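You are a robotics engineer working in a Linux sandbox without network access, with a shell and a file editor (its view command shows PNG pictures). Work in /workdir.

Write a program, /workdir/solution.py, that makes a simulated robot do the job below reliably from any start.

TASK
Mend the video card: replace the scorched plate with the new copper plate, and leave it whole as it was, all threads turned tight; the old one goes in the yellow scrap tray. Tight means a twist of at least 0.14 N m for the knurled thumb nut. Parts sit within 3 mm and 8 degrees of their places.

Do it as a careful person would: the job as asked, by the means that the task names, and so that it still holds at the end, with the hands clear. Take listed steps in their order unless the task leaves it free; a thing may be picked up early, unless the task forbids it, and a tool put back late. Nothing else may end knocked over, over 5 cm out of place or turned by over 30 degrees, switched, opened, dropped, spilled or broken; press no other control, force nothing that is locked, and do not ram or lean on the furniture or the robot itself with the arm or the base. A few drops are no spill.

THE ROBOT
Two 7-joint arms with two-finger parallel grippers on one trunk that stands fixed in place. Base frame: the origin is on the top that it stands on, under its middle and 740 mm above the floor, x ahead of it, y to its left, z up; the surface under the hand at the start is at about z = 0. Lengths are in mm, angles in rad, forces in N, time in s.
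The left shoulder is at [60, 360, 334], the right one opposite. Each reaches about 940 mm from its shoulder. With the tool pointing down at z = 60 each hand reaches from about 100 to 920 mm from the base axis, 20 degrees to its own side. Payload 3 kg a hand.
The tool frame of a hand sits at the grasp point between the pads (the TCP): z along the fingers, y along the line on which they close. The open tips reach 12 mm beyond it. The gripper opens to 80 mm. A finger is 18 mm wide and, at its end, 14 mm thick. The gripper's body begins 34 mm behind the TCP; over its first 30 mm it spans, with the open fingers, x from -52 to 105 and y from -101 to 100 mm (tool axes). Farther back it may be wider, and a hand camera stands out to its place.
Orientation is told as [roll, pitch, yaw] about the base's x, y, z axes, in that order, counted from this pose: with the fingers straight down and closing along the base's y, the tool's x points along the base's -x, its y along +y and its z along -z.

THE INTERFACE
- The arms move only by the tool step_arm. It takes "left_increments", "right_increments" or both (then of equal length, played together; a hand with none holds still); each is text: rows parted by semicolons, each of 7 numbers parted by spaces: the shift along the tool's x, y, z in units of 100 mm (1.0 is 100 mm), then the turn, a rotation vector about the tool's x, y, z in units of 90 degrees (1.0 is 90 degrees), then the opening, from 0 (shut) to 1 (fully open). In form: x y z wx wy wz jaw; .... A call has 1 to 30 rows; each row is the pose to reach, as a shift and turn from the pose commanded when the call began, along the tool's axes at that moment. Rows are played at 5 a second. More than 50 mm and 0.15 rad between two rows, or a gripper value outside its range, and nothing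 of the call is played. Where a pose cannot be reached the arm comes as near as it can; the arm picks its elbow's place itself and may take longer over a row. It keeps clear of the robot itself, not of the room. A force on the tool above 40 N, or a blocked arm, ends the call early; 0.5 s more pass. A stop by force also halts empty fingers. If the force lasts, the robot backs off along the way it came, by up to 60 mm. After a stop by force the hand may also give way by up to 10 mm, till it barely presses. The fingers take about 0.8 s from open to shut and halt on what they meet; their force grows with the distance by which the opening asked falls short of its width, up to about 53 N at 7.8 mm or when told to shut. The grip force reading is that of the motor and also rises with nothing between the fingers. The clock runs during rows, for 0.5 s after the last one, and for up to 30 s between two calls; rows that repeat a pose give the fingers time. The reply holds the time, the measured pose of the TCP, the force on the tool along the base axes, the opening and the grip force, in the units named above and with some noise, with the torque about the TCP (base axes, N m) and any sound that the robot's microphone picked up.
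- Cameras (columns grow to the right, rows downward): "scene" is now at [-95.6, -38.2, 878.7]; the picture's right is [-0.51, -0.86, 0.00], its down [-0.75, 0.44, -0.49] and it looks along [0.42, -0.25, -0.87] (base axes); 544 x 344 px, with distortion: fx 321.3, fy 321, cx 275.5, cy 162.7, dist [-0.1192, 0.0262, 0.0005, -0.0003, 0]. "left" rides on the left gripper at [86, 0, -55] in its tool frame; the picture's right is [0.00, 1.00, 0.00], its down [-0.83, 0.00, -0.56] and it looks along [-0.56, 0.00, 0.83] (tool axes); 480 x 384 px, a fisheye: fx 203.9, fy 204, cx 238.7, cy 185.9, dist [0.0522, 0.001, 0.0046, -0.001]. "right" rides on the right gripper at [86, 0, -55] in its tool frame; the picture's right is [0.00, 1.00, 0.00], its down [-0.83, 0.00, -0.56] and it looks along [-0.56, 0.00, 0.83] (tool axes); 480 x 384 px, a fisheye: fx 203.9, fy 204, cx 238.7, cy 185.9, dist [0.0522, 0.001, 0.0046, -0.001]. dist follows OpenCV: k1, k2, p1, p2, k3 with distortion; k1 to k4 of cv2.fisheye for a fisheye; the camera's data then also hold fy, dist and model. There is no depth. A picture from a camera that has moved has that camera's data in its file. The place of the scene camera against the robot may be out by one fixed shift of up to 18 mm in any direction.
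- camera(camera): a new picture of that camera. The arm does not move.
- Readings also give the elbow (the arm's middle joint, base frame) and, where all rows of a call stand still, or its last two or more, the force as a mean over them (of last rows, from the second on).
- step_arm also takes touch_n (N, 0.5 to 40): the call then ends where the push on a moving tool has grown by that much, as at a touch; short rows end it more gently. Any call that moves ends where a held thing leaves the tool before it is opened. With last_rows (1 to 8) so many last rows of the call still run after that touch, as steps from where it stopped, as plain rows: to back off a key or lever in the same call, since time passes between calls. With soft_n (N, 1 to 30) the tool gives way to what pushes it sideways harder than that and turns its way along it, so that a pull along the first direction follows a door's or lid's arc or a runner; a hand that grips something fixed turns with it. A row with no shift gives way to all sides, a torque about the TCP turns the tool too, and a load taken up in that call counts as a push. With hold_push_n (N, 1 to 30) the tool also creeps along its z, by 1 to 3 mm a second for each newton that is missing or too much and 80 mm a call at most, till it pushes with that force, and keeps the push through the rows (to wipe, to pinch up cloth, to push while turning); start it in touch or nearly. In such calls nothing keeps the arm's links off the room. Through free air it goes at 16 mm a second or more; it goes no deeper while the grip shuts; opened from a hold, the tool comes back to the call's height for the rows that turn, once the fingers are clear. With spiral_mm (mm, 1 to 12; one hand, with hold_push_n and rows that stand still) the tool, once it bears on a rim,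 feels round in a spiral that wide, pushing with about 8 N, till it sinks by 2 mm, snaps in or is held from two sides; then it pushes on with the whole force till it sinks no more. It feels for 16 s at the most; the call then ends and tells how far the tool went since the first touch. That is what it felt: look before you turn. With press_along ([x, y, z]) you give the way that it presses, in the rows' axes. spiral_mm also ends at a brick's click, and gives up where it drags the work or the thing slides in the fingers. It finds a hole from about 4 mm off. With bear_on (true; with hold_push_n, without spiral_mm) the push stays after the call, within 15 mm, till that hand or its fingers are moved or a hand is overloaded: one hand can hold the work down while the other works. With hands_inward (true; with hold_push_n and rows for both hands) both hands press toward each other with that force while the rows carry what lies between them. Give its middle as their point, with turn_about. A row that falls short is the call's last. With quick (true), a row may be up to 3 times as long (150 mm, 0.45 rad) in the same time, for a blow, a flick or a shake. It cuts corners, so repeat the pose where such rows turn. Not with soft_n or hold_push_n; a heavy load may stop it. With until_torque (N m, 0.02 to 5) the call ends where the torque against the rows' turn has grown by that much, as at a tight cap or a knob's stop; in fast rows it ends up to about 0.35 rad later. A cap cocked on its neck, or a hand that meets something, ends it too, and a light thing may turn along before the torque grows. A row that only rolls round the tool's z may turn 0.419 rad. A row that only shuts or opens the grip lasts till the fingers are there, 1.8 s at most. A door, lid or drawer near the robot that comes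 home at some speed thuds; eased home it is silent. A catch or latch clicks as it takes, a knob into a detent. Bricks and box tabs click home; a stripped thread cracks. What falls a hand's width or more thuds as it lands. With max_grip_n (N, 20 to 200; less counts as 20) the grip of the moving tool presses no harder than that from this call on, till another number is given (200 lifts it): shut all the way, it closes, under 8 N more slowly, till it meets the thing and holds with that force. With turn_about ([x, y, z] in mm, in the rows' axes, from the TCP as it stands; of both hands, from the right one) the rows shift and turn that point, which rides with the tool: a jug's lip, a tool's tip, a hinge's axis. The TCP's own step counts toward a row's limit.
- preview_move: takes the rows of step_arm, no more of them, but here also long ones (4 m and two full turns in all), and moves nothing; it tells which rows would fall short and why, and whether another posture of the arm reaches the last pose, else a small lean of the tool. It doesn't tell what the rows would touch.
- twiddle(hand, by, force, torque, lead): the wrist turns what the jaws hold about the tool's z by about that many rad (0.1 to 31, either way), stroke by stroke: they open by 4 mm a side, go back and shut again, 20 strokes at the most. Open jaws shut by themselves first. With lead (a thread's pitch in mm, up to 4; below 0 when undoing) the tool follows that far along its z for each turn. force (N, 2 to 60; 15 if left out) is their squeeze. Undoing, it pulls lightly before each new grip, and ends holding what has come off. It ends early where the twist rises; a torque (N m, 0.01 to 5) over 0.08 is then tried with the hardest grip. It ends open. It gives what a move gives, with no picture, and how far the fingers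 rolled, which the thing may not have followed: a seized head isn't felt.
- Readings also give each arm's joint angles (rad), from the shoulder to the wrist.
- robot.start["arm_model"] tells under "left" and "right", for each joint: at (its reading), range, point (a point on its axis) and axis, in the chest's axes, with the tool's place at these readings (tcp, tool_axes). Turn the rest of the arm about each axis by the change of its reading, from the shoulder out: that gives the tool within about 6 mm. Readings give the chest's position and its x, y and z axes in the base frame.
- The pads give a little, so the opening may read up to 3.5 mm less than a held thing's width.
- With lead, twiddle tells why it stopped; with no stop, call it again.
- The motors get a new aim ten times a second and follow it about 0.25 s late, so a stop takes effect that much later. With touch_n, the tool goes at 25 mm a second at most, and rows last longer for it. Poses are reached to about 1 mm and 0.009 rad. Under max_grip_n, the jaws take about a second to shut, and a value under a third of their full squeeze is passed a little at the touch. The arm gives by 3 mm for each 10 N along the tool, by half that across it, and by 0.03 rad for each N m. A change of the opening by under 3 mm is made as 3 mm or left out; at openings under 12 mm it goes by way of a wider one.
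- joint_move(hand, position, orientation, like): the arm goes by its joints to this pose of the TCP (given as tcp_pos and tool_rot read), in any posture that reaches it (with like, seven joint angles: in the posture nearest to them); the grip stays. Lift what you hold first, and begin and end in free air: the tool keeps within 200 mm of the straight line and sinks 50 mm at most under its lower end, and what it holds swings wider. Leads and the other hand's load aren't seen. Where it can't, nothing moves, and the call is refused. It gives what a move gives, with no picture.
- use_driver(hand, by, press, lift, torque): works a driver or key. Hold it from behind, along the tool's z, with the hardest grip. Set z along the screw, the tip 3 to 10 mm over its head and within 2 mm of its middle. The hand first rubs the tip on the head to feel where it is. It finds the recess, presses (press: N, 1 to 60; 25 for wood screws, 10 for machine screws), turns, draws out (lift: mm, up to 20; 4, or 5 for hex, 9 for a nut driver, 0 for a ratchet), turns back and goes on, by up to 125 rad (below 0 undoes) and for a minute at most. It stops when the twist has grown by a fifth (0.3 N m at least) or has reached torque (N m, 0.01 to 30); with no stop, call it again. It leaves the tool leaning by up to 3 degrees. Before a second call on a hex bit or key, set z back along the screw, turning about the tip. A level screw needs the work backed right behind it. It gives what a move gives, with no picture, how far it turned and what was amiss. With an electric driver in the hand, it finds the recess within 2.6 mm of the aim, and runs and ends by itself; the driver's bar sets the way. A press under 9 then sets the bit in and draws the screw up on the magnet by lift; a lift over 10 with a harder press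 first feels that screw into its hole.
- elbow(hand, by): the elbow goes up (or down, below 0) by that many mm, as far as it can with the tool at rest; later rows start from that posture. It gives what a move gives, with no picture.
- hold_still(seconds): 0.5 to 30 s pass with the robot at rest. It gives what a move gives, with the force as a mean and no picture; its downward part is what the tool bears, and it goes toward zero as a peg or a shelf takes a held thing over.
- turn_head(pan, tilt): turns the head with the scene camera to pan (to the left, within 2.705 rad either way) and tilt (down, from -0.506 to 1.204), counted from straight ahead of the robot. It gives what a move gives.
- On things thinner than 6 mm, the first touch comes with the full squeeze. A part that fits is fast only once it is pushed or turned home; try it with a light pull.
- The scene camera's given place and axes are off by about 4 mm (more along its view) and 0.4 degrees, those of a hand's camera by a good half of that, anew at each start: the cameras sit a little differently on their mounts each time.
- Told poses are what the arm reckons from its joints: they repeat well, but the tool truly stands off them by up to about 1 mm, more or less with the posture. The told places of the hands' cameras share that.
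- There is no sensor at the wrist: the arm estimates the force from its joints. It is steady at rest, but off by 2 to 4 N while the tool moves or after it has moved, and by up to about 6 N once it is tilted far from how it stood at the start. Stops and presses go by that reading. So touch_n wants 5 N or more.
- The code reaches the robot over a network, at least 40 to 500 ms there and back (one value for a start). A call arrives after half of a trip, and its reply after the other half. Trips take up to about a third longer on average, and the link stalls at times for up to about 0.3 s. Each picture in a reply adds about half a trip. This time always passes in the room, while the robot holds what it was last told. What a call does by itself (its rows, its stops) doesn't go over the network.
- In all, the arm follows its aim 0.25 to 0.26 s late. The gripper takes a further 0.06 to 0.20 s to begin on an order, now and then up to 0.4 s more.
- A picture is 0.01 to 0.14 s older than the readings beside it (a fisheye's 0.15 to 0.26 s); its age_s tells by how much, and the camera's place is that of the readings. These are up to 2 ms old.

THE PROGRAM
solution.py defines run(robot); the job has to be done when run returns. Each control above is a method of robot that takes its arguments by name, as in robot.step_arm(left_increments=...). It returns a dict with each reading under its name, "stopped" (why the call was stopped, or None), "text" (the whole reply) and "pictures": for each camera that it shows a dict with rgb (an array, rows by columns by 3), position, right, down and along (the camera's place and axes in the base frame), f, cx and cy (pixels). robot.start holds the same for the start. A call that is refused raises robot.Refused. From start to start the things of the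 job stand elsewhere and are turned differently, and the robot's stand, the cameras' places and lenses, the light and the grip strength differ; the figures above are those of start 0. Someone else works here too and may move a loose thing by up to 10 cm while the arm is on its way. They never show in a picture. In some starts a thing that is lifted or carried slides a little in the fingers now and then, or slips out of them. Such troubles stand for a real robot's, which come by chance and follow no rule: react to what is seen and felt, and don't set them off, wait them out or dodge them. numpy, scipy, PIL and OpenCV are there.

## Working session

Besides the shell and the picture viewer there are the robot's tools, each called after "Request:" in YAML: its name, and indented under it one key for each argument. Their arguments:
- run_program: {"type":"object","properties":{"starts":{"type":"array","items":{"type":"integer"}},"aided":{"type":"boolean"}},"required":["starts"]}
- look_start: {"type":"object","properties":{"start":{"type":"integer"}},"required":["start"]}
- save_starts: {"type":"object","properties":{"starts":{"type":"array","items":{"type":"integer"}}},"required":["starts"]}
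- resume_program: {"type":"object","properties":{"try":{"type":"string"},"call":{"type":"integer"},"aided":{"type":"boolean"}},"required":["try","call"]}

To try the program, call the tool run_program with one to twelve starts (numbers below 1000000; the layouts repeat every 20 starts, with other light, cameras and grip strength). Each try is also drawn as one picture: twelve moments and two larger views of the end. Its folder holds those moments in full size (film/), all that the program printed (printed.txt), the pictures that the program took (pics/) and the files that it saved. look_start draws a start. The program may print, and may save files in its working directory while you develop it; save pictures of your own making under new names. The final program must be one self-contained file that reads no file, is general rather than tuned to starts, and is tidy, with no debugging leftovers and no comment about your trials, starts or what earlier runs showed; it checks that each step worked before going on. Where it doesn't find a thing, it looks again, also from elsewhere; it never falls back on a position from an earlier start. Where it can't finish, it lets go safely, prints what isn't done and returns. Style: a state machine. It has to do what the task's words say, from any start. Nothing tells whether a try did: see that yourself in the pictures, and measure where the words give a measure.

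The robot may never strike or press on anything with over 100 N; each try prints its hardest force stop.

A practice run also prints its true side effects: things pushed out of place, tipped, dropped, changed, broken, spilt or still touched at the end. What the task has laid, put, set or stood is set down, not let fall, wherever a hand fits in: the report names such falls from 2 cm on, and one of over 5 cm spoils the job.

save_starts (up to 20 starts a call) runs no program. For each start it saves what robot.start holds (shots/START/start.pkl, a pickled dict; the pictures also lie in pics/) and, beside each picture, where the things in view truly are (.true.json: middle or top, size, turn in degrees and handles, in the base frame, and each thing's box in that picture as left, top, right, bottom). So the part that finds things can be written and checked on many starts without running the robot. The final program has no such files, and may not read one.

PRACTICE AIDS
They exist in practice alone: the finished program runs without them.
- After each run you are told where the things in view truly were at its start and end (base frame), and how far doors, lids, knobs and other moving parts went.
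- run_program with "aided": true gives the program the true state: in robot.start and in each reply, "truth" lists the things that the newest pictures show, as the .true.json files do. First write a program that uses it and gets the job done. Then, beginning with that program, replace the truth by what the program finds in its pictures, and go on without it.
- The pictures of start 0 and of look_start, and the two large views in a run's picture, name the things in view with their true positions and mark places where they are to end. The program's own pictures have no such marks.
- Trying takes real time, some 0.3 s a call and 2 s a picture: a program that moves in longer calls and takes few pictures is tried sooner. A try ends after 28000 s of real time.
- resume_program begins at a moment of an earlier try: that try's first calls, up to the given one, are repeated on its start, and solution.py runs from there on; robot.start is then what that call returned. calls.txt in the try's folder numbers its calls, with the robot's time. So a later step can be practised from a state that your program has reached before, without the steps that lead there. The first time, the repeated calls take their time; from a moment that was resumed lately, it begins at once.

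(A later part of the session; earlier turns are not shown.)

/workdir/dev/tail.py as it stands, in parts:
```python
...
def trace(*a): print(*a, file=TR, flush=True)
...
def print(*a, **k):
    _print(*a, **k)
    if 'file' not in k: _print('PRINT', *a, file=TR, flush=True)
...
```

Request:
run_program:
  starts: [125,130,135,122,124,109,119,136,113,106,107,118]
  aided: true

```text
start 125: the program ran to its end; ended at 332 s after 168 calls; force stops 0; side effects: none; picture: runs/041_start125/film.png
truly, at the start (base frame, mm): copper plate middle [92.0, -108.0, 16.0], turned -87.0 degrees; wide heat sink middle [195.0, 70.0, 30.0], turned -90.0 degrees; card fan middle [195.0, 103.0, 42.0], turned -90.0 degrees; card fan middle [195.0, 37.0, 42.0], turned -90.0 degrees; fan shroud middle [195.0, 70.0, 37.0], turned -90.0 degrees; knurled thumb nut middle [195.0, 156.0, 64.0], turned -90.0 degrees; knurled thumb nut middle [195.0, -16.0, 64.0], turned -90.0 degrees; yellow scrap tray top [316.0, -218.0, 4.0], turned 90.0 degrees; video card leaflet middle [548.0, 100.0, 133.0], turned -81.0 degrees
truly, at the end (base frame, mm): copper plate middle [92.0, -108.0, 16.0], turned -87.0 degrees; wide heat sink middle [195.0, 70.0, 30.0], turned -90.0 degrees; card fan middle [195.0, 103.0, 42.0], turned -90.0 degrees; card fan middle [196.0, 37.0, 42.0], turned -90.0 degrees; fan shroud middle [195.0, 70.0, 38.0], turned -90.0 degrees; knurled thumb nut middle [195.0, 156.0, 64.0], turned -90.0 degrees; knurled thumb nut middle [182.0, -6.0, 62.0], turned 40.0 degrees; yellow scrap tray top [316.0, -218.0, 4.0], turned 90.0 degrees; plate holder middle [95.0, -147.0, 7.0], turned -87.0 degrees; yellow scrap tray middle [316.0, -218.0,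 12.0], turned -90.0 degrees; video card leaflet middle [548.0, 100.0, 133.0], turned -81.0 degrees
Traceback (most recent call last):
  File "solution.py", line 2345, in run
    try: JOB.run()
         ~~~~~~~^^
  File "solution.py", line 1834, in run
    getattr(self, state.name.lower())()
    ~~~~~~~~~~~~~~~~~~~~~~~~~~~~~~~~~^^
  File "solution.py", line 2380, in _stress
    raise SystemError('stress done')
SystemError: stress done

end t332 calls 168

start 130: the program ran to its end; ended at 1312 s after 646 calls; force stops 0; side effects: gpu nut1 is still touched; picture: runs/041_start130/film.png
truly, at the start (base frame, mm): copper plate middle [218.0, -531.0, 16.0], turned -88.0 degrees; wide heat sink middle [245.0, -280.0, 30.0], turned -90.0 degrees; card fan middle [245.0, -247.0, 42.0], turned -90.0 degrees; card fan middle [245.0, -313.0, 42.0], turned -90.0 degrees; fan shroud middle [245.0, -280.0, 37.0], turned -90.0 degrees; knurled thumb nut middle [245.0, -194.0, 64.0], turned -90.0 degrees; knurled thumb nut middle [245.0, -366.0, 64.0], turned -90.0 degrees; yellow scrap tray top [366.0, -568.0, 4.0], turned 90.0 degrees; video card leaflet middle [564.0, -231.0, 133.0], turned -87.0 degrees; yellow scrap tray middle [366.0, -568.0, 12.0], turned -90.0 degrees; plate holder middle [220.0, -570.0, 7.0], turned -88.0 degrees
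truly, at the end (base frame, mm): copper plate middle [218.0, -531.0, 16.0], turned -88.0 degrees; wide heat sink middle [246.0, -280.0, 30.0], turned -90.0 degrees; card fan middle [245.0, -247.0, 42.0], turned -90.0 degrees; card fan middle [246.0, -313.0, 42.0], turned -90.0 degrees; fan shroud middle [246.0, -280.0, 37.0], turned -90.0 degrees; knurled thumb nut middle [245.0, -194.0, 64.0], turned -90.0 degrees; knurled thumb nut middle [245.0, -366.0, 83.0], turned -108.0 degrees; yellow scrap tray top [366.0, -568.0, 4.0], turned 90.0 degrees; plate holder middle [220.0, -570.0, 7.0], turned -88.0 degrees; yellow scrap tray middle [366.0, -568.0, 12.0], turned -90.0 degrees; video card leaflet middle [564.0, -231.0, 133.0], turned -87.0 degrees
Traceback (most recent call last):
  File "solution.py", line 2345, in run
    try: JOB.run()
         ~~~~~~~^^
  File "solution.py", line 1834, in run
    getattr(self, state.name.lower())()
    ~~~~~~~~~~~~~~~~~~~~~~~~~~~~~~~~~^^
  File "solution.py", line 2380, in _stress
    raise SystemError('stress done')
SystemError: stress done

end t1312 calls 646

start 135: the program ran to its end; ended at 1415 s after 652 calls; force stops 0; side effects: gpu nut1 is still touched; picture: runs/041_start135/film.png
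truly, at the start (base frame, mm): copper plate middle [219.0, -79.0, 16.0], turned 60.0 degrees; wide heat sink middle [25.0, -124.0, 30.0], turned 45.0 degrees; card fan middle [1.0, -147.0, 42.0], turned 45.0 degrees; card fan middle [48.0, -100.0, 42.0], turned 45.0 degrees; fan shroud middle [25.0, -124.0, 37.0], turned 45.0 degrees; knurled thumb nut middle [-36.0, -185.0, 64.0], turned 45.0 degrees; knurled thumb nut middle [86.0, -63.0, 64.0], turned 45.0 degrees; yellow scrap tray top [143.0, 165.0, 4.0], turned -135.0 degrees; plate holder middle [239.0, -45.0, 7.0], turned 60.0 degrees
truly, at the end (base frame, mm): copper plate middle [219.0, -79.0, 16.0], turned 60.0 degrees; wide heat sink middle [24.0, -123.0, 30.0], turned 45.0 degrees; card fan middle [1.0, -147.0, 42.0], turned 45.0 degrees; card fan middle [48.0, -100.0, 42.0], turned 45.0 degrees; fan shroud middle [24.0, -123.0, 37.0], turned 45.0 degrees; knurled thumb nut middle [-36.0, -185.0, 64.0], turned 45.0 degrees; knurled thumb nut middle [84.0, -63.0, 83.0], turned -46.0 degrees; yellow scrap tray top [143.0, 165.0, 4.0], turned -135.0 degrees; plate holder middle [239.0, -45.0, 7.0], turned 60.0 degrees; yellow scrap tray middle [143.0, 165.0, 12.0], turned 45.0 degrees; video card leaflet middle [-168.0, 68.0, 133.0], turned 43.0 degrees
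Traceback (most recent call last):
  File "solution.py", line 2345, in run
    try: JOB.run()
         ~~~~~~~^^
  File "solution.py", line 1834, in run
    getattr(self, state.name.lower())()
    ~~~~~~~~~~~~~~~~~~~~~~~~~~~~~~~~~^^
  File "solution.py", line 2380, in _stress
    raise SystemError('stress done')
SystemError: stress done

end t1415 calls 652

start 122: the program ran to its end; ended at 1411 s after 674 calls; force stops 1, the hardest at 40 N; side effects: gpu nut1 is still touched; picture: runs/041_start122/film.png
truly, at the start (base frame, mm): copper plate middle [218.0, -487.0, 16.0], turned -87.0 degrees; wide heat sink middle [245.0, -280.0, 30.0], turned -90.0 degrees; card fan middle [245.0, -247.0, 42.0], turned -90.0 degrees; card fan middle [245.0, -313.0, 42.0], turned -90.0 degrees; fan shroud middle [245.0, -280.0, 37.0], turned -90.0 degrees; knurled thumb nut middle [245.0, -194.0, 64.0], turned -90.0 degrees; knurled thumb nut middle [245.0, -366.0, 64.0], turned -90.0 degrees; yellow scrap tray top [366.0, -568.0, 4.0], turned 90.0 degrees; video card leaflet middle [576.0, -216.0, 133.0], turned -107.0 degrees; yellow scrap tray middle [366.0, -568.0, 12.0], turned -90.0 degrees; plate holder middle [219.0, -526.0, 7.0], turned -87.0 degrees
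truly, at the end (base frame, mm): copper plate middle [218.0, -487.0, 16.0], turned -87.0 degrees; wide heat sink middle [246.0, -280.0, 30.0], turned -90.0 degrees; card fan middle [245.0, -247.0, 42.0], turned -90.0 degrees; card fan middle [246.0, -313.0, 42.0], turned -90.0 degrees; fan shroud middle [246.0, -280.0, 37.0], turned -90.0 degrees; knurled thumb nut middle [245.0, -194.0, 64.0], turned -90.0 degrees; knurled thumb nut middle [245.0, -367.0, 84.0], turned -66.0 degrees; yellow scrap tray top [366.0, -568.0, 4.0], turned 90.0 degrees; plate holder middle [219.0, -526.0, 7.0], turned -87.0 degrees; yellow scrap tray middle [366.0, -568.0, 12.0], turned -90.0 degrees; video card leaflet middle [576.0, -216.0, 133.0], turned -107.0 degrees
Traceback (most recent call last):
  File "solution.py", line 2345, in run
    try: JOB.run()
         ~~~~~~~^^
  File "solution.py", line 1834, in run
    getattr(self, state.name.lower())()
    ~~~~~~~~~~~~~~~~~~~~~~~~~~~~~~~~~^^
  File "solution.py", line 2380, in _stress
    raise SystemError('stress done')
SystemError: stress done

end t1410 calls 674

start 124: the program ran to its end; ended at 1026 s after 559 calls; force stops 0; side effects: gpu nut1 is still touched; picture: runs/041_start124/film.png
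truly, at the start (base frame, mm): copper plate middle [104.0, 174.0, 16.0], turned -163.0 degrees; wide heat sink middle [258.0, 194.0, 30.0], turned -135.0 degrees; card fan middle [281.0, 218.0, 42.0], turned -135.0 degrees; card fan middle [235.0, 171.0, 42.0], turned -135.0 degrees; fan shroud middle [258.0, 194.0, 37.0], turned -135.0 degrees; knurled thumb nut middle [319.0, 255.0, 64.0], turned -135.0 degrees; knurled thumb nut middle [197.0, 134.0, 64.0], turned -135.0 degrees; yellow scrap tray top [140.0, -95.0, 4.0], turned 45.0 degrees; video card leaflet middle [454.0, 43.0, 133.0], turned -154.0 degrees; green keycap middle [584.0, 533.0, 6.0], turned -49.0 degrees; red keycap middle [618.0, 498.0, 6.0], turned -139.0 degrees; purple keycap middle [621.0, 574.0, 6.0], turned -135.0 degrees; orange keycap middle [657.0, 534.0, 6.0], turned -49.0 degrees; white keycap middle [659.0, 462.0, 6.0], turned -128.0 degrees; black keycap middle [659.0, 606.0, 6.0], turned -140.0 degrees; yellow keycap middle [694.0, 494.0, 6.0], turned -129.0 degrees
truly, at the end (base frame, mm): copper plate middle [104.0, 174.0, 16.0], turned -163.0 degrees; wide heat sink middle [258.0, 194.0, 30.0], turned -135.0 degrees; card fan middle [282.0, 218.0, 42.0], turned -135.0 degrees; card fan middle [235.0, 171.0, 42.0], turned -135.0 degrees; fan shroud middle [258.0, 194.0, 37.0], turned -135.0 degrees; knurled thumb nut middle [319.0, 255.0, 64.0], turned -135.0 degrees; knurled thumb nut middle [198.0, 134.0, 83.0], turned -30.0 degrees; yellow scrap tray top [140.0, -95.0, 4.0], turned 45.0 degrees; plate holder middle [66.0, 163.0, 7.0], turned -163.0 degrees; yellow scrap tray middle [140.0, -95.0, 12.0], turned -135.0 degrees; video card leaflet middle [454.0, 43.0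, 133.0], turned -154.0 degrees
Traceback (most recent call last):
  File "solution.py", line 2345, in run
    try: JOB.run()
         ~~~~~~~^^
  File "solution.py", line 1834, in run
    getattr(self, state.name.lower())()
    ~~~~~~~~~~~~~~~~~~~~~~~~~~~~~~~~~^^
  File "solution.py", line 2380, in _stress
    raise SystemError('stress done')
SystemError: stress done

end t1026 calls 559

start 109: the program ran to its end; ended at 1164 s after 621 calls; force stops 0; side effects: gpu nut1 is still touched; picture: runs/041_start109/film.png
truly, at the start (base frame, mm): copper plate middle [96.0, 203.0, 16.0], turned -118.0 degrees; wide heat sink middle [258.0, 194.0, 30.0], turned -135.0 degrees; card fan middle [281.0, 218.0, 42.0], turned -135.0 degrees; card fan middle [235.0, 171.0, 42.0], turned -135.0 degrees; fan shroud middle [258.0, 194.0, 37.0], turned -135.0 degrees; knurled thumb nut middle [319.0, 255.0, 64.0], turned -135.0 degrees; knurled thumb nut middle [197.0, 134.0, 64.0], turned -135.0 degrees; yellow scrap tray top [140.0, -95.0, 4.0], turned 45.0 degrees; video card leaflet middle [493.0, 64.0, 133.0], turned -127.0 degrees; green keycap middle [584.0, 533.0, 6.0], turned -49.0 degrees; red keycap middle [618.0, 498.0, 6.0], turned -139.0 degrees; purple keycap middle [621.0, 574.0, 6.0], turned -135.0 degrees
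truly, at the end (base frame, mm): copper plate middle [96.0, 203.0, 16.0], turned -118.0 degrees; wide heat sink middle [258.0, 194.0, 30.0], turned -135.0 degrees; card fan middle [282.0, 218.0, 42.0], turned -135.0 degrees; card fan middle [235.0, 171.0, 42.0], turned -135.0 degrees; fan shroud middle [258.0, 194.0, 37.0], turned -135.0 degrees; knurled thumb nut middle [319.0, 255.0, 64.0], turned -135.0 degrees; knurled thumb nut middle [197.0, 133.0, 84.0], turned 15.0 degrees; yellow scrap tray top [140.0, -95.0, 4.0], turned 45.0 degrees; plate holder middle [78.0, 169.0, 7.0], turned -118.0 degrees; yellow scrap tray middle [140.0, -95.0, 12.0], turned -135.0 degrees; video card leaflet middle [493.0, 64.0, 133.0], turned -127.0 degrees
Traceback (most recent call last):
  File "solution.py", line 2345, in run
    try: JOB.run()
         ~~~~~~~^^
  File "solution.py", line 1834, in run
    getattr(self, state.name.lower())()
    ~~~~~~~~~~~~~~~~~~~~~~~~~~~~~~~~~^^
  File "solution.py", line 2380, in _stress
    raise SystemError('stress done')
SystemError: stress done

end t1164 calls 621

start 119: the program ran to its end; ended at 1014 s after 509 calls; force stops 0; side effects: gpu nut1 is still touched; picture: runs/041_start119/film.png
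truly, at the start (base frame, mm): copper plate middle [113.0, -136.0, 16.0], turned -91.0 degrees; wide heat sink middle [195.0, -30.0, 30.0], turned -90.0 degrees; card fan middle [195.0, 3.0, 42.0], turned -90.0 degrees; card fan middle [195.0, -63.0, 42.0], turned -90.0 degrees; fan shroud middle [195.0, -30.0, 37.0], turned -90.0 degrees; knurled thumb nut middle [195.0, 56.0, 64.0], turned -90.0 degrees; knurled thumb nut middle [195.0, -116.0, 64.0], turned -90.0 degrees; yellow scrap tray top [316.0, -318.0, 4.0], turned 90.0 degrees; video card leaflet middle [551.0, -3.0, 133.0], turned -96.0 degrees; screen care kit leaflet middle [901.0, -40.0, 133.0], turned 90.0 degrees; yellow scrap tray middle [316.0, -318.0, 12.0], turned -90.0 degrees
truly, at the end (base frame, mm): copper plate middle [113.0, -136.0, 16.0], turned -91.0 degrees; wide heat sink middle [195.0, -30.0, 30.0], turned -90.0 degrees; card fan middle [195.0, 3.0, 42.0], turned -90.0 degrees; card fan middle [196.0, -63.0, 42.0], turned -90.0 degrees; fan shroud middle [195.0, -30.0, 37.0], turned -90.0 degrees; knurled thumb nut middle [195.0, 56.0, 64.0], turned -90.0 degrees; knurled thumb nut middle [195.0, -116.0, 83.0], turned 122.0 degrees; yellow scrap tray top [316.0, -318.0, 4.0], turned 90.0 degrees; plate holder middle [112.0, -175.0, 7.0], turned -91.0 degrees; yellow scrap tray middle [316.0, -318.0, 12.0], turned -90.0 degrees; video card leaflet middle [551.0, -3.0, 133.0], turned -96.0 degrees
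Traceback (most recent call last):
  File "solution.py", line 2345, in run
    try: JOB.run()
         ~~~~~~~^^
  File "solution.py", line 1834, in run
    getattr(self, state.name.lower())()
    ~~~~~~~~~~~~~~~~~~~~~~~~~~~~~~~~~^^
  File "solution.py", line 2380, in _stress
    raise SystemError('stress done')
SystemError: stress done

end t1014 calls 509

start 136: the program ran to its end; ended at 481 s after 198 calls; force stops 3, the hardest at 58 N; side effects: none; picture: runs/041_start136/film.png
truly, at the start (base frame, mm): copper plate middle [278.0, 55.0, 16.0], turned 20.0 degrees; wide heat sink middle [95.0, -124.0, 30.0], turned 45.0 degrees; card fan middle [72.0, -147.0, 42.0], turned 45.0 degrees; card fan middle [119.0, -100.0, 42.0], turned 45.0 degrees; fan shroud middle [95.0, -124.0, 37.0], turned 45.0 degrees; knurled thumb nut middle [35.0, -185.0, 64.0], turned 45.0 degrees; knurled thumb nut middle [156.0, -63.0, 64.0], turned 45.0 degrees; yellow scrap tray top [214.0, 166.0, 4.0], turned -135.0 degrees; plate holder middle [314.0, 68.0, 7.0], turned 20.0 degrees
truly, at the end (base frame, mm): copper plate middle [278.0, 55.0, 16.0], turned 20.0 degrees; wide heat sink middle [95.0, -123.0, 30.0], turned 45.0 degrees; card fan middle [72.0, -147.0, 42.0], turned 45.0 degrees; card fan middle [118.0, -100.0, 42.0], turned 45.0 degrees; fan shroud middle [95.0, -123.0, 37.0], turned 45.0 degrees; knurled thumb nut middle [35.0, -185.0, 64.0], turned 45.0 degrees; knurled thumb nut middle [156.0, -63.0, 68.0], turned -107.0 degrees; yellow scrap tray top [214.0, 166.0, 4.0], turned -135.0 degrees; plate holder middle [314.0, 68.0, 7.0], turned 20.0 degrees; yellow scrap tray middle [214.0, 166.0, 12.0], turned 45.0 degrees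; video card leaflet middle [-210.0, 35.0, 133.0], turned 41.0 degrees
Traceback (most recent call last):
  File "solution.py", line 2345, in run
    try: JOB.run()
         ~~~~~~~^^
  File "solution.py", line 1834, in run
    getattr(self, state.name.lower())()
    ~~~~~~~~~~~~~~~~~~~~~~~~~~~~~~~~~^^
  File "solution.py", line 2380, in _stress
    raise SystemError('stress done')
SystemError: stress done

end t481 calls 198

start 113: the program ran to its end; ended at 1420 s after 776 calls; force stops 0; side effects: gpu nut1 is still touched; picture: runs/041_start113/film.png
truly, at the start (base frame, mm): copper plate middle [145.0, -585.0, 16.0], turned -118.0 degrees; wide heat sink middle [245.0, -380.0, 30.0], turned -90.0 degrees; card fan middle [245.0, -347.0, 42.0], turned -90.0 degrees; card fan middle [245.0, -413.0, 42.0], turned -90.0 degrees; fan shroud middle [245.0, -380.0, 37.0], turned -90.0 degrees; knurled thumb nut middle [245.0, -294.0, 64.0], turned -90.0 degrees; knurled thumb nut middle [245.0, -466.0, 64.0], turned -90.0 degrees; yellow scrap tray top [366.0, -668.0, 4.0], turned 90.0 degrees; video card leaflet middle [442.0, -350.0, 133.0], turned -76.0 degrees; plate holder middle [127.0, -620.0, 7.0], turned -118.0 degrees; white keycap middle [339.0, 92.0, 6.0], turned -83.0 degrees
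truly, at the end (base frame, mm): copper plate middle [145.0, -585.0, 16.0], turned -118.0 degrees; wide heat sink middle [246.0, -380.0, 30.0], turned -90.0 degrees; card fan middle [245.0, -347.0, 42.0], turned -90.0 degrees; card fan middle [246.0, -413.0, 42.0], turned -90.0 degrees; fan shroud middle [246.0, -380.0, 37.0], turned -90.0 degrees; knurled thumb nut middle [245.0, -294.0, 64.0], turned -90.0 degrees; knurled thumb nut middle [244.0, -466.0, 83.0], turned 116.0 degrees; plate holder middle [127.0, -620.0, 7.0], turned -118.0 degrees; video card leaflet middle [442.0, -350.0, 133.0], turned -76.0 degrees; yellow scrap tray middle [366.0, -668.0, 12.0], turned -90.0 degrees
Traceback (most recent call last):
  File "solution.py", line 2345, in run
    try: JOB.run()
         ~~~~~~~^^
  File "solution.py", line 1834, in run
    getattr(self, state.name.lower())()
    ~~~~~~~~~~~~~~~~~~~~~~~~~~~~~~~~~^^
  File "solution.py", line 2380, in _stress
    raise SystemError('stress done')
SystemError: stress done

end t1420 calls 776

start 106: the program ran to its end; ended at 933 s after 526 calls; force stops 0; side effects: none; picture: runs/041_start106/film.png
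truly, at the start (base frame, mm): copper plate middle [77.0, 213.0, 16.0], turned -127.0 degrees; wide heat sink middle [258.0, 194.0, 30.0], turned -135.0 degrees; card fan middle [281.0, 218.0, 42.0], turned -135.0 degrees; card fan middle [235.0, 171.0, 42.0], turned -135.0 degrees; fan shroud middle [258.0, 194.0, 37.0], turned -135.0 degrees; knurled thumb nut middle [319.0, 255.0, 64.0], turned -135.0 degrees; knurled thumb nut middle [197.0, 134.0, 64.0], turned -135.0 degrees; yellow scrap tray top [140.0, -95.0, 4.0], turned 45.0 degrees; video card leaflet middle [465.0, 48.0, 133.0], turned -136.0 degrees; green keycap middle [584.0, 533.0, 6.0], turned -49.0 degrees; red keycap middle [618.0, 498.0, 6.0], turned -139.0 degrees; purple keycap middle [621.0, 574.0, 6.0], turned -135.0 degrees; white keycap middle [659.0, 462.0, 6.0], turned -128.0 degrees; orange keycap middle [657.0, 534.0, 6.0], turned -49.0 degrees; black keycap middle [659.0, 606.0, 6.0], turned -140.0 degrees; yellow keycap middle [694.0, 494.0, 6.0], turned -129.0 degrees
truly, at the end (base frame, mm): copper plate middle [77.0, 213.0, 16.0], turned -127.0 degrees; wide heat sink middle [258.0, 194.0, 30.0], turned -135.0 degrees; card fan middle [282.0, 218.0, 42.0], turned -135.0 degrees; card fan middle [235.0, 171.0, 42.0], turned -135.0 degrees; fan shroud middle [258.0, 194.0, 37.0], turned -135.0 degrees; knurled thumb nut middle [319.0, 255.0, 64.0], turned -135.0 degrees; knurled thumb nut middle [197.0, 134.0, 68.0], turned 14.0 degrees; yellow scrap tray top [140.0, -95.0, 4.0], turned 45.0 degrees; plate holder middle [54.0, 182.0, 7.0], turned -127.0 degrees; yellow scrap tray middle [140.0, -95.0, 12.0], turned -135.0 degrees; video card leaflet middle [465.0, 48.0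, 133.0], turned -136.0 degrees
Traceback (most recent call last):
  File "solution.py", line 2345, in run
    try: JOB.run()
         ~~~~~~~^^
  File "solution.py", line 1834, in run
    getattr(self, state.name.lower())()
    ~~~~~~~~~~~~~~~~~~~~~~~~~~~~~~~~~^^
  File "solution.py", line 2380, in _stress
    raise SystemError('stress done')
SystemError: stress done

end t933 calls 526

start 107: the program ran to its end; ended at 998 s after 534 calls; force stops 2, the hardest at 60 N; side effects: gpu nut1 is still touched; picture: runs/041_start107/film.png
truly, at the start (base frame, mm): copper plate middle [172.0, -136.0, 16.0], turned -95.0 degrees; wide heat sink middle [195.0, 70.0, 30.0], turned -90.0 degrees; card fan middle [195.0, 103.0, 42.0], turned -90.0 degrees; card fan middle [195.0, 37.0, 42.0], turned -90.0 degrees; fan shroud middle [195.0, 70.0, 37.0], turned -90.0 degrees; knurled thumb nut middle [195.0, 156.0, 64.0], turned -90.0 degrees; knurled thumb nut middle [195.0, -16.0, 64.0], turned -90.0 degrees; yellow scrap tray top [316.0, -218.0, 4.0], turned 90.0 degrees; video card leaflet middle [541.0, 123.0, 133.0], turned -77.0 degrees; yellow scrap tray middle [316.0, -218.0, 12.0], turned -90.0 degrees
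truly, at the end (base frame, mm): copper plate middle [172.0, -136.0, 16.0], turned -95.0 degrees; wide heat sink middle [195.0, 70.0, 30.0], turned -90.0 degrees; card fan middle [195.0, 103.0, 42.0], turned -90.0 degrees; card fan middle [195.0, 37.0, 42.0], turned -90.0 degrees; fan shroud middle [195.0, 70.0, 37.0], turned -90.0 degrees; knurled thumb nut middle [195.0, 156.0, 64.0], turned -90.0 degrees; knurled thumb nut middle [196.0, -15.0, 83.0], turned -12.0 degrees; yellow scrap tray top [316.0, -218.0, 4.0], turned 90.0 degrees; plate holder middle [169.0, -175.0, 7.0], turned -95.0 degrees; yellow scrap tray middle [316.0, -218.0, 12.0], turned -90.0 degrees; video card leaflet middle [541.0, 123.0, 133.0], turned -77.0 degrees
Traceback (most recent call last):
  File "solution.py", line 2345, in run
    try: JOB.run()
         ~~~~~~~^^
  File "solution.py", line 1834, in run
    getattr(self, state.name.lower())()
    ~~~~~~~~~~~~~~~~~~~~~~~~~~~~~~~~~^^
  File "solution.py", line 2380, in _stress
    raise SystemError('stress done')
SystemError: stress done

end t998 calls 534

start 118: the program ran to its end; ended at 392 s after 154 calls; force stops 4, the hardest at 45 N; side effects: none; picture: runs/041_start118/film.png
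truly, at the start (base frame, mm): copper plate middle [179.0, -531.0, 16.0], turned -99.0 degrees; wide heat sink middle [245.0, -330.0, 30.0], turned -90.0 degrees; card fan middle [245.0, -297.0, 42.0], turned -90.0 degrees; card fan middle [245.0, -363.0, 42.0], turned -90.0 degrees; fan shroud middle [245.0, -330.0, 37.0], turned -90.0 degrees; knurled thumb nut middle [245.0, -244.0, 64.0], turned -90.0 degrees; knurled thumb nut middle [245.0, -416.0, 64.0], turned -90.0 degrees; yellow scrap tray top [366.0, -618.0, 4.0], turned 90.0 degrees; video card leaflet middle [457.0, -316.0, 133.0], turned -77.0 degrees; yellow scrap tray middle [366.0, -618.0, 12.0], turned -90.0 degrees; white keycap middle [339.0, 142.0, 6.0], turned -83.0 degrees; plate holder middle [173.0, -570.0, 7.0], turned -99.0 degrees; yellow keycap middle [341.0, 191.0, 6.0], turned -84.0 degrees
truly, at the end (base frame, mm): copper plate middle [179.0, -531.0, 16.0], turned -99.0 degrees; wide heat sink middle [246.0, -330.0, 30.0], turned -90.0 degrees; card fan middle [245.0, -297.0, 42.0], turned -90.0 degrees; card fan middle [246.0, -363.0, 42.0], turned -90.0 degrees; fan shroud middle [246.0, -330.0, 38.0], turned -90.0 degrees; knurled thumb nut middle [245.0, -244.0, 64.0], turned -90.0 degrees; knurled thumb nut middle [227.0, -549.0, 9.0], turned 89.0 degrees; plate holder middle [173.0, -570.0, 7.0], turned -99.0 degrees; video card leaflet middle [457.0, -316.0, 133.0], turned -77.0 degrees; yellow scrap tray middle [366.0, -618.0, 12.0], turned -90.0 degrees
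Traceback (most recent call last):
  File "solution.py", line 2345, in run
    try: JOB.run()
         ~~~~~~~^^
  File "solution.py", line 1834, in run
    getattr(self, state.name.lower())()
    ~~~~~~~~~~~~~~~~~~~~~~~~~~~~~~~~~^^
  File "solution.py", line 2380, in _stress
    raise SystemError('stress done')
SystemError: stress done

end t392 calls 154
```

```bash
cd /workdir && cat > dev/st.py <<'EOF'
import re,glob,sys,collections
S=collections.defaultdict(list)
for f in sorted(glob.glob('/workdir/runs/%s_*/trace.txt'%sys.argv[1])):
    cur=None
    for l in open(f):
        if l.startswith('STRESS '):
            _,i,sq,w=l.split(); cur=dict(run=f.split('/')[-2],i=int(i),w=float(w),stops=[],spiral=0,fail=0); S[sq].append(cur); phase='in'
        elif l.startswith('STRESSEND'): phase='regrip'
        elif l.startswith('STRESSFAIL'): cur['fail']=l.strip()
        elif l.startswith('STRESSSTUCK'): print(f,'stuck at',cur['i'])
        elif cur:
            if 'spiral_mm' in l: cur['spiral']=1
            m=re.search(r'passed its limit at (\d+)',l)
            if m: cur['stops'].append((phase,'spiral' if 'spiral_mm' in l else 'move',int(m.group(1)),l.split()[0]))
for sq,L in S.items():
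    print(sq,len(L),'corner',sum(c['w']>19.2 for c in L),'spirals',sum(c['spiral'] for c in L),'fails',sum(bool(c['fail']) for c in L))
    for c in L:
        if c['stops'] or c['fail']: print('   ',c)
EOF
python3 dev/st.py 041
```

```text
/workdir/runs/041_start118/trace.txt stuck at 0
/workdir/runs/041_start136/trace.txt stuck at 4
200 206 corner 47 spirals 151 fails 0
    {'run': '041_start107', 'i': 18, 'w': 18.0, 'stops': [('regrip', 'move', 43, '#268')], 'spiral': 1, 'fail': 0}
    {'run': '041_start107', 'i': 28, 'w': 18.5, 'stops': [('in', 'spiral', 60, '#383')], 'spiral': 1, 'fail': 0}
    {'run': '041_start118', 'i': 0, 'w': 18.5, 'stops': [('regrip', 'move', 43, '#137'), ('regrip', 'move', 41, '#140'), ('regrip', 'move', 42, '#147'), ('regrip', 'move', 45, '#151')], 'spiral': 1, 'fail': 0}
    {'run': '041_start136', 'i': 2, 'w': 18.5, 'stops': [('in', 'move', 40, '#143'), ('in', 'spiral', 58, '#144')], 'spiral': 1, 'fail': 0}
20 204 corner 51 spirals 150 fails 3
    {'run': '041_start106', 'i': 41, 'w': 17.8, 'stops': [], 'spiral': 1, 'fail': 'STRESSFAIL the first nut does not come away'}
    {'run': '041_start125', 'i': 7, 'w': 19.8, 'stops': [], 'spiral': 1, 'fail': 'STRESSFAIL the first nut does not go into its place'}
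    {'run': '041_start125', 'i': 9, 'w': 0.0, 'stops': [], 'spiral': 0, 'fail': 'STRESSFAIL the first nut slipped out of the fingers'}
```

```bash
cd /workdir && cat dev/build.sh && wc -l src/* && ls runs | tail -20
```

```text
#!/bin/bash
# build.sh dev|final [extra files]
cd /workdir; mode=$1; shift
if [ $mode = final ]; then cat src/*.py > solution.py; else cat src/*.py dev/tail.py "$@" > solution.py; fi
python3 -m py_compile solution.py && wc -l solution.py
   112 src/10_geometry.py
   157 src/20_kinematics.py
   294 src/30_planner.py
   205 src/40_arm.py
   275 src/50_vision.py
   308 src/55_things.py
   395 src/60_handling.py
   526 src/70_job.py
  2272 total
040_start122
040_start124
040_start125
040_start130
040_start135
040_start136
040_start54
040_start57
041_start106
041_start107
041_start109
041_start113
041_start118
041_start119
041_start122
041_start124
041_start125
041_start130
041_start135
041_start136
```

```bash
cd /workdir && cat src/60_handling*
```

```text
# ----------------------------------------------------------------------------- looking round and handling parts

OVERVIEW_HEIGHT = 325.0
HAND_UNDERSIDE = np.vstack([grid((-30, 0, 30), np.linspace(-100, 100, 9), -34).reshape(-1, 3),
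                            grid((-9, 9), (-40, -20, 20, 40), 12).reshape(-1, 3), [(87, 0, -41), (105, 0, -41)]])
DETOURS = [(0, 0), (4, 60), (4, -60), (8, 130), (8, -130)]
FIRM_HOLD = 2.5
STRAINING_TWIST = 0.6
RIM_DEPTH = 3.5
FINGER_ROOM = 2.4
STEEPEST_TOOL = 1.3
NUT_LIFT = 15.0
THREAD_PITCH = 0.7
FLAT_ANGLE = math.pi / 4
CORNER_CLIMB = 0.8
TURNING_GAP = 32.0
TURNINGS = [(0, 5, 0.0), (1, 4, 0.0), (3, 3, 0.0), (7, 2, 0.0), (10, 2, 0.2), (10, 2, -0.2),
            (17, 1, 0.0), (19, 1, 0.25), (19, 1, -0.25)]  # (cost, flats in a stroke, pitch)


def underside_with(part, grip):
    """The lowest points of the hand and of the part that it holds, in the tool's frame."""
    return np.vstack([HAND_UNDERSIDE, carry(inv(grip), part.kind.underside)])


def squared(held, grip):
    """How a part sits once the pads have shut on it: they leave it only its shift and turn in their plane."""
    off = held @ grip
    return pose(off[:3, 3] * (1, 0, 1), turn_of(off) * (0, 1, 0)) @ inv(grip)


class Handling:
    """The working arm's skills: to look round, and to pick up, carry, set down, insert and turn parts."""

    def __init__(self, arm, room):
        self.arm, self.room = arm, room
        self.carried = None
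        self.held, self.width, self.least_width = np.eye(4), 0.0, 0.0
        self.misses = []
        self.pocket = np.eye(4)
        self.chance = np.random.default_rng(0)
        self.variety = 0.0

    def varied(self, options):
        """Options by their cost, which after a trouble is shaken a little so that the next try differs."""
        return cheapest_first((cost + self.variety * self.chance.random(), *rest) for cost, *rest in options)

    def look_round(self, centre, height):
        """Views of a point from above it, or as near as the arm gets, with the hand turned four ways."""
        arm, options = self.arm, []
        yaw, offsets = yaw_of(arm.tool @ FINGERS_DOWN), (0, -40, 40, -90, 90, -150, 150)
        for x, y, turn, lift in itertools.product(offsets, offsets, (0, -1, 1), (0, 50)):
            tool = level(centre[0] + x, centre[1] + y, height + lift, yaw + turn) @ FINGERS_DOWN
            options.append((math.hypot(x, y) * 25 / height + abs(turn) + lift / 5, [tool], None))
        arm.get_ready(self.varied(options), wanted=3)
        arm.set_jaw(80)
        views, stand = [arm.look()], arm.joints
        for turn in (1, 2, 3, -1, -2, -3):
            posture = stand + np.eye(7)[6] * turn * 1.35 * np.sign(stand[6] + 0.8)
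            if len(views) < 4 and self.room.slack(arm.hand, posture, travelling=True) > 0 and arm.travel(posture):
                arm.set_jaw(80)
                views.append(arm.look())
        return views

    def is_at_pocket(self, tool):
        return gap(self.pocket, tool)[0] < 22

    def clears_rim(self, tool):
        """The plate's pocket has notches for the fingers in two sides; elsewhere they must stay above its rim."""
        local = inv(self.pocket) @ tool
        tips = carry(local, [(-9, 0, 12), (9, 0, 12)])
        return not self.is_at_pocket(tool) or abs(local[1, 1]) > 0.9 or tips[:, 2].min() > -RIM_DEPTH

    def may_end_at(self, tool):
        return self.clears_rim(tool) and tilt_of(tool) < STEEPEST_TOOL

    def opening_for(self, part, place, grip):
        """The widest opening that leaves the fingers room round a part, and how much room that is."""
        width = part.kind.width_in(grip)
        openings = (part.kind.opening + width - part.kind.size[1], width + 10, width + 6)
        rooms = [min(self.room.finger_room(self.arm.hand, place @ grip, opening, part.name), (opening - width) / 2, 4)
                 for opening in openings]
        best = np.argmax(np.round(rooms, 1))
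        return openings[best], rooms[best]

    def taking_cost(self, part, place, grip):
        """What speaks against taking a part there with a grip; inf if it can't be done. Troubles make it bolder."""
        hand, tool = self.arm.hand, place @ grip
        if not self.clears_rim(tool) or self.room.hand_slack([tool])[0] <= 0:
            return math.inf
        want = max(0.0, FINGER_ROOM - self.opening_for(part, place, grip)[1])
        misses = sum(np.less(gap(tool, missed), (4, 0.1)).all() for missed in self.misses)
        if misses > 2 or want > FINGER_ROOM + min(1.0, self.variety / 8):
            return math.inf
        return 8 * want + 14 * misses if self.room.can_reach(hand, way_up(hand, tool)[::-1]) else math.inf

    def takes_easily(self, part, place, grip):
        return self.room.hand_slack([place @ grip])[0] > 2 * AMPLE_SLACK and self.taking_cost(part, place, grip) < 5

    def choices(self, part, grips, targets, start=None):
        """Grips and targets that the hand has room for, as (cost, want of room, grip, target, first and last pose)."""
        for grip_cost, grip in grips:
            first = part.place @ grip if start is None else start
            grip_cost += self.taking_cost(part, part.place, grip) if start is None else 0.0
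            if grip_cost == math.inf:
                continue
            lasts = [target @ grip for _, target in targets]
            for (target_cost, target), last, slack in zip(targets, lasts, self.room.hand_slack(lasts)):
                want = max(0.0, AMPLE_SLACK - slack)
                if slack > (0 if start is None else -4) and self.may_end_at(last):
                    yield grip_cost + target_cost + want + 3 * gap(first, last)[1], want, grip, target, first, last

    def skims(self, part, grips, targets, start=None):
        """The ways to bring a part low over the table, from where it lies or from a tool's pose that holds it."""
        room, hand = self.room, self.arm.hand
        choices = [(cost + detour_cost, detour, *rest) for cost, *rest in self.choices(part, grips, targets, start)
                   for detour_cost, detour in DETOURS]
        for cost, detour, want, grip, target, first, last in self.varied(choices)[:2500]:
            chord = last[:2, 3] - first[:2, 3]
            aside = np.array([-chord[1], chord[0]]) * detour / max(norm(chord), 60)
            way = room.skim([first, shifted(blend(first, last, 0.5), *aside), last], underside_with(part, grip))
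            if room.tall_slack(carry_each(way, carry(inv(grip), part.kind.body)), -2.0).min() > 0:
                lead_in = way_up(hand, first)[::-1] if start is None else [first]
                yield cost - want, lead_in + way + way_up(hand, last), (grip, target, way)

    def way_down(self, part, grip, tool):
        """Poses from the height of travel down to a tool's; near the table they keep a held part straight."""
        above = self.room.skim([tool], underside_with(part, grip))[0]
        rise = TRAVEL_HEIGHT - above[2, 3]
        return [raised(self.arm.hand, above, rise * share) for share in (1, 0.6, 0.3) if rise > 0] + [above, tool]

    def can_come_down(self, part, grip, tool):
        with self.room.carrying(part.kind, grip):
            return self.room.can_reach(self.arm.hand, self.way_down(part, grip, tool))

    def grips_for(self, part, targets):
        """The grips with which a part can come down on one of the targets."""
        return [grip for _, grip in part.kind.grips
                if any(self.may_end_at(target @ grip) and self.can_come_down(part, grip, target @ grip)
                       for _, target in targets)]

    def lifts(self, part, grips, targets):
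        """The ways to lift a part high, with grips that can come down on a target from there."""
        usable = []
        for cost, _, grip, target, first, last in self.varied(self.choices(part, grips, targets))[:600]:
            if not any(grip is known for known in usable) and self.can_come_down(part, grip, last):
                usable.append(grip)
                lead_in = way_up(self.arm.hand, first)[:0:-1]
                yield cost, lead_in + self.way_down(part, grip, first)[::-1], (grip, target, None)

    def confirm(self, part, within=7.0):
        """Looks whether a part lies where it is thought to, and notes its exact place."""
        place, quality = part.kind.fit([self.arm.look()], part.place)
        distance, angle = gap(place, part.place)
        if quality < part.kind.sure or distance > within or angle > 0.15:
            raise Trouble(f'the {part.name} is not where it was')
        if distance > part.kind.blur:
            part.place = place

    def straddle(self, part, grip):
        """From above a part, brings the open fingers round it. A first touch may be just a swing of the reading."""
        arm, kind = self.arm, part.kind
        arm.hover(part.place @ grip, kind.depth + 22, jaw=kind.opening / 80, rest=2)
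        self.confirm(part)
        target, self.width = part.place @ grip, kind.width_in(grip)
        self.least_width = min(self.width, kind.size[1]) - 5
        opening = self.opening_for(part, part.place, grip)[0]
        arm.hover(target, kind.depth + 10, jaw=opening / 80, rest=3 * (opening != kind.opening))
        if not any(arm.hover(target, 0, speed=15, rest=1, touch_n=7) for _ in range(2)):
            self.misses.append(target)
            raise Trouble(f'the fingers met something at the {part.name}')
        arm.settle(target, close=0.5)

    def holds(self):
        return self.least_width < self.arm.width < self.width + 0.8

    def shut_on(self, part):
        """Shuts the fingers on a part; where they meet the pocket's rim, they try a little higher."""
        arm, opening = self.arm, self.arm.width
        for _ in range(4):
            if arm.shut():
                if not self.is_at_pocket(arm.tool) or arm.width < self.width - 0.1:
                    break
            arm.set_jaw(opening)
            arm.move(shifted(arm.aim, z=0.6), rest=2)
        if not self.holds():
            self.misses.append(arm.aim)
            arm.set_jaw(opening)
            raise Trouble(f'the fingers missed the {part.name}')

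    def fetch(self, part, targets, spare=False):
        """Picks a part up with a grip that lets it be brought to one of the targets; gives how far it slid."""
        arm, grips = self.arm, part.kind.grips + part.kind.spare_grips * spare
        self.room.low.pop(part.name, None)
        try:
            try:
                grip = arm.get_ready(self.skims(part, grips, targets))[0]
            except NoWay:
                grip = arm.get_ready(self.lifts(part, grips, targets))[0]
            self.straddle(part, grip)
            self.shut_on(part)
        finally:
            part.put(part.place)
        if arm.width < self.width - 5:  # the pads have turned it into line with them
            grip = min((plain for _, plain in part.kind.grips), key=lambda plain: gap(plain, grip)[1])
        return self.take_hold(part, grip)

    def take_hold(self, part, grip):
        """Notes how a part that the fingers have shut on sits, and lifts it; gives how far it slid."""
        self.held = squared(inv(self.arm.tool) @ part.place, grip)
        self.carried, part.fitted = part, False
        del self.room.low[part.name]
        return self.lift()

    def clear_pose(self):
        """The pose straight above the tool's in which the held part is clear of what is round it."""
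        return self.room.skim([self.arm.aim], underside_with(self.carried, inv(self.held)))[0]

    def lift(self):
        """Lifts the held part clear, or lets it be if it is caught; gives how far it slid."""
        arm, part, start = self.arm, self.carried, self.arm.aim
        arm.move(self.clear_pose(), speed=25, rest=1, touch_n=14, max_grip_n=FULL_GRIP)
        if arm.stopped and self.holds():
            arm.lower(arm.aim[2, 3] - start[2, 3] + 1)
            self.release()
            raise Trouble(f'the {part.name} does not come away')
        self.check_hold()
        return self.slide()

    def check_hold(self):
        part = self.carried
        part.place = self.arm.tool @ self.held
        if not self.holds():
            self.carried = None
            raise Trouble(f'the {part.name} slipped out of the fingers')

    def hanging(self):
        """How the held part would sit had it slid down to the fingers' tips."""
        return inv(self.arm.tool) @ shifted(self.arm.tool @ self.held, z=-self.carried.kind.depth)

    def allow_for(self, held):
        """Notes that the held part sits otherwise, and lifts it straight up till it is clear again."""
        self.held = held
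        self.arm.move(self.clear_pose(), speed=25, rest=2)
        self.check_hold()

    def slide(self):
        """Looks at the held part and notes how it sits; gives how far it has slid, inf where that doesn't show."""
        kind = self.carried.kind
        place, quality = kind.fit_held(self.arm.look(), self.arm.tool @ self.held)
        held = squared(inv(self.arm.tool) @ place, inv(self.held))
        slid = norm(carry(held, kind.underside) - carry(self.held, kind.underside), axis=-1).max()
        if quality < kind.sure or gap(held, self.held)[0] > kind.depth:
            held, slid = self.hanging(), math.inf
        if slid > FIRM_HOLD:
            self.allow_for(held)
        return slid

    def bring(self, targets):
        """Carries the held part to above one of the targets, and gives that."""
        arm, part, grip = self.arm, self.carried, inv(self.held)
        try:
            _, target, way = arm.way_on(self.skims(part, [(0, grip)], targets, arm.aim))
        except NoWay:
            arm.rise()
            self.check_hold()
            ways = ((cost, self.way_down(part, grip, target @ grip) + way_up(arm.hand, target @ grip), target)
                    for cost, target in targets if self.may_end_at(target @ grip))
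            try:
                with self.room.carrying(part.kind, grip):
                    target = arm.get_ready(self.varied(ways))
            finally:
                self.check_hold()
            way = self.room.skim([target @ grip], underside_with(part, grip))
        arrived = arm.move(*way, speed=110, rest=2)
        self.check_hold()
        if not arrived:
            self.allow_for(self.hanging())
            raise Trouble(f'the {part.name} was held up on its way')
        return target

    def height_over(self, target):
        return (self.arm.tool @ self.held)[2, 3] - target[2, 3]

    def set_down(self, target):
        """Lowers the held part till it stands on something, and lets go."""
        arm = self.arm
        height = self.height_over(target)
        touched = arm.lower(max(height + 15, arm.aim[2, 3] - 5), 6, free=height - 10)
        self.check_hold()
        if not touched or self.height_over(target) > 11:
            self.room.low[f'blocked {len(self.room.low)}'] = Box(target, self.carried.kind.size)
            raise Trouble(f'the {self.carried.name} did not come to stand')
        self.release()

    def open_fingers(self):
        """Opens the fingers clear of whatever may be between them."""
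        if self.arm.jaw * 80 < self.width + 5:
            self.arm.set_jaw(max(self.arm.width, self.width) + 8)

    def release(self):
        arm, part = self.arm, self.carried
        part.put(arm.tool @ self.held)
        self.carried = None
        arm.set_jaw(part.kind.opening)
        arm.rise(speed=70, rest=2)

    def insert(self, target, entry, play, squeeze=FULL_GRIP):
        """Lowers the held part into a seat that begins so high above its target; if it isn't home, lifts it out."""
        arm, part = self.arm, self.carried
        ready = shifted(target, z=entry + 4) @ inv(self.held)
        arm.move(shifted(ready, z=4), ready, speed=40, rest=1, touch_n=7, max_grip_n=squeeze)
        arm.settle(ready, lever=part.kind.size[0] / 2)
        if not arm.lower(min(entry + 8, 12)):
            arm.lower(entry - 4, free=entry - 18)
        self.check_hold()
        if self.height_over(target) > play:
            arm.feel_round(3 + min(self.variety / 8, 2))
            if abs(arm.twist) > STRAINING_TWIST:
                arm.give_way()
                arm.lower(4)
            self.check_hold()
        if self.height_over(target) > play:
            self.lift()
            raise Trouble(f'the {part.name} does not go into its place')

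    def take_up_turning(self, nut, way):
        """Brings the open fingers round a nut with the most room to turn; gives the grip and the stroke."""
        options = []
        for (cost, flats, pitch), yaw in itertools.product(TURNINGS, np.linspace(0, 2 * math.pi, 48, endpoint=False)):
            grip, stroke = grip_pose(yaw, NUT.depth, 0, pitch), way * flats * FLAT_ANGLE
            tool = nut.place @ grip
            turning = [tool] + rolled(tool, stroke)
            want = max(0.0, AMPLE_SLACK - self.room.hand_slack(turning).min())
            turning = turning[:-1:2] + turning[-1:]
            path = way_up(self.arm.hand, tool)[:0:-1] + turning + turning[-2::-1]
            way_off = turning[1:] + way_up(self.arm.hand, shifted(turning[-1], z=NUT_LIFT)) if way < 0 else []
            options.append((cost + want, path + way_off, (grip, stroke)))
        grip, stroke = self.arm.get_ready(self.varied(options))
        self.straddle(nut, grip)
        return grip, stroke

    def rolled_from(self, start, stroke):
        """How far the tool stands from the start of a stroke, clockwise."""
        return wrap(yaw_of(start) - yaw_of(self.arm.aim) - stroke / 2) + stroke / 2

    def turn(self, nut, start, stroke, squeeze):
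        """Shuts the fingers on a nut and turns it as far as its thread leads.

        Gives the start of the next stroke, moved to where the nut has drawn the hand, and whether this one was whole.
        The nut draws it only along the line on which the fingers close.
        """
        arm, top = self.arm, nut.place[2, 3]
        rise = np.clip(top - stroke * THREAD_PITCH / (2 * math.pi), NUT_TOP, NUT_LOOSE_TOP) - top
        tools = [start] + rolled(start, stroke, rise)
        if squeeze == FULL_GRIP:
            arm.play([(start, 0.0)], max_grip_n=SOFT_GRIP)
        whole = arm.play([(tool, 0.0) for tool in tools + tools[-1:]], max_grip_n=squeeze)
        if whole and not self.holds():
            raise Trouble(f'the fingers missed the {nut.name}')
        rise *= np.clip(self.rolled_from(start, stroke) / stroke, 0, 1)
        nut.put(shifted(nut.place, z=rise))
        closing = arm.tool[:2, 1]
        drawn = closing * np.clip(0.4 * (arm.tool - start)[:2, 3] @ closing, -0.6, 0.6)
        return shifted(start, *drawn, rise), whole

    def twist_withstood(self, start, stroke, squeeze):
        """Makes a stroke in small steps; gives the twist that the nut stands fast against, or 0 if it turns along.

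        A nut that stands fast spreads the fingers as the pads climb its corners, and there the twist is greatest.
        Its reading is noisy and drifts, so it is a mean, counted from the reading with open fingers.
        """
        arm, widths, twists = self.arm, [], []
        angles = np.linspace(0, stroke, 1 + math.ceil(stroke / TURN_STEP))[1:]
        arm.play([(start, 0.0)], max_grip_n=SOFT_GRIP)
        for tools in [[start] * 3] + [rolled(start, angle)[-1:] for angle in angles]:
            if not arm.play([(tool, 0.0) for tool in tools], max_grip_n=squeeze):
                break
            widths.append(arm.width)
            twists.append(arm.twist)
        arm.set_jaw(TURNING_GAP)
        spread, twists = np.diff(widths), np.array(twists[1:]) - arm.twist
        self.wind_back(start, stroke)
        climbing = spread > 0.15
        return twists[climbing].mean() if spread[climbing].sum() > CORNER_CLIMB else 0.0

    def wind_back(self, start, stroke):
        """Opens the fingers and rolls back to the start of a stroke."""
        for _ in range(3):
            tools = [self.arm.aim] + rolled(start, self.rolled_from(start, stroke))[::-1] + [start]
            if self.arm.play([(tool, TURNING_GAP / 80) for tool in tools]):
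                return
        raise Trouble('the hand was held up at the nut')
```

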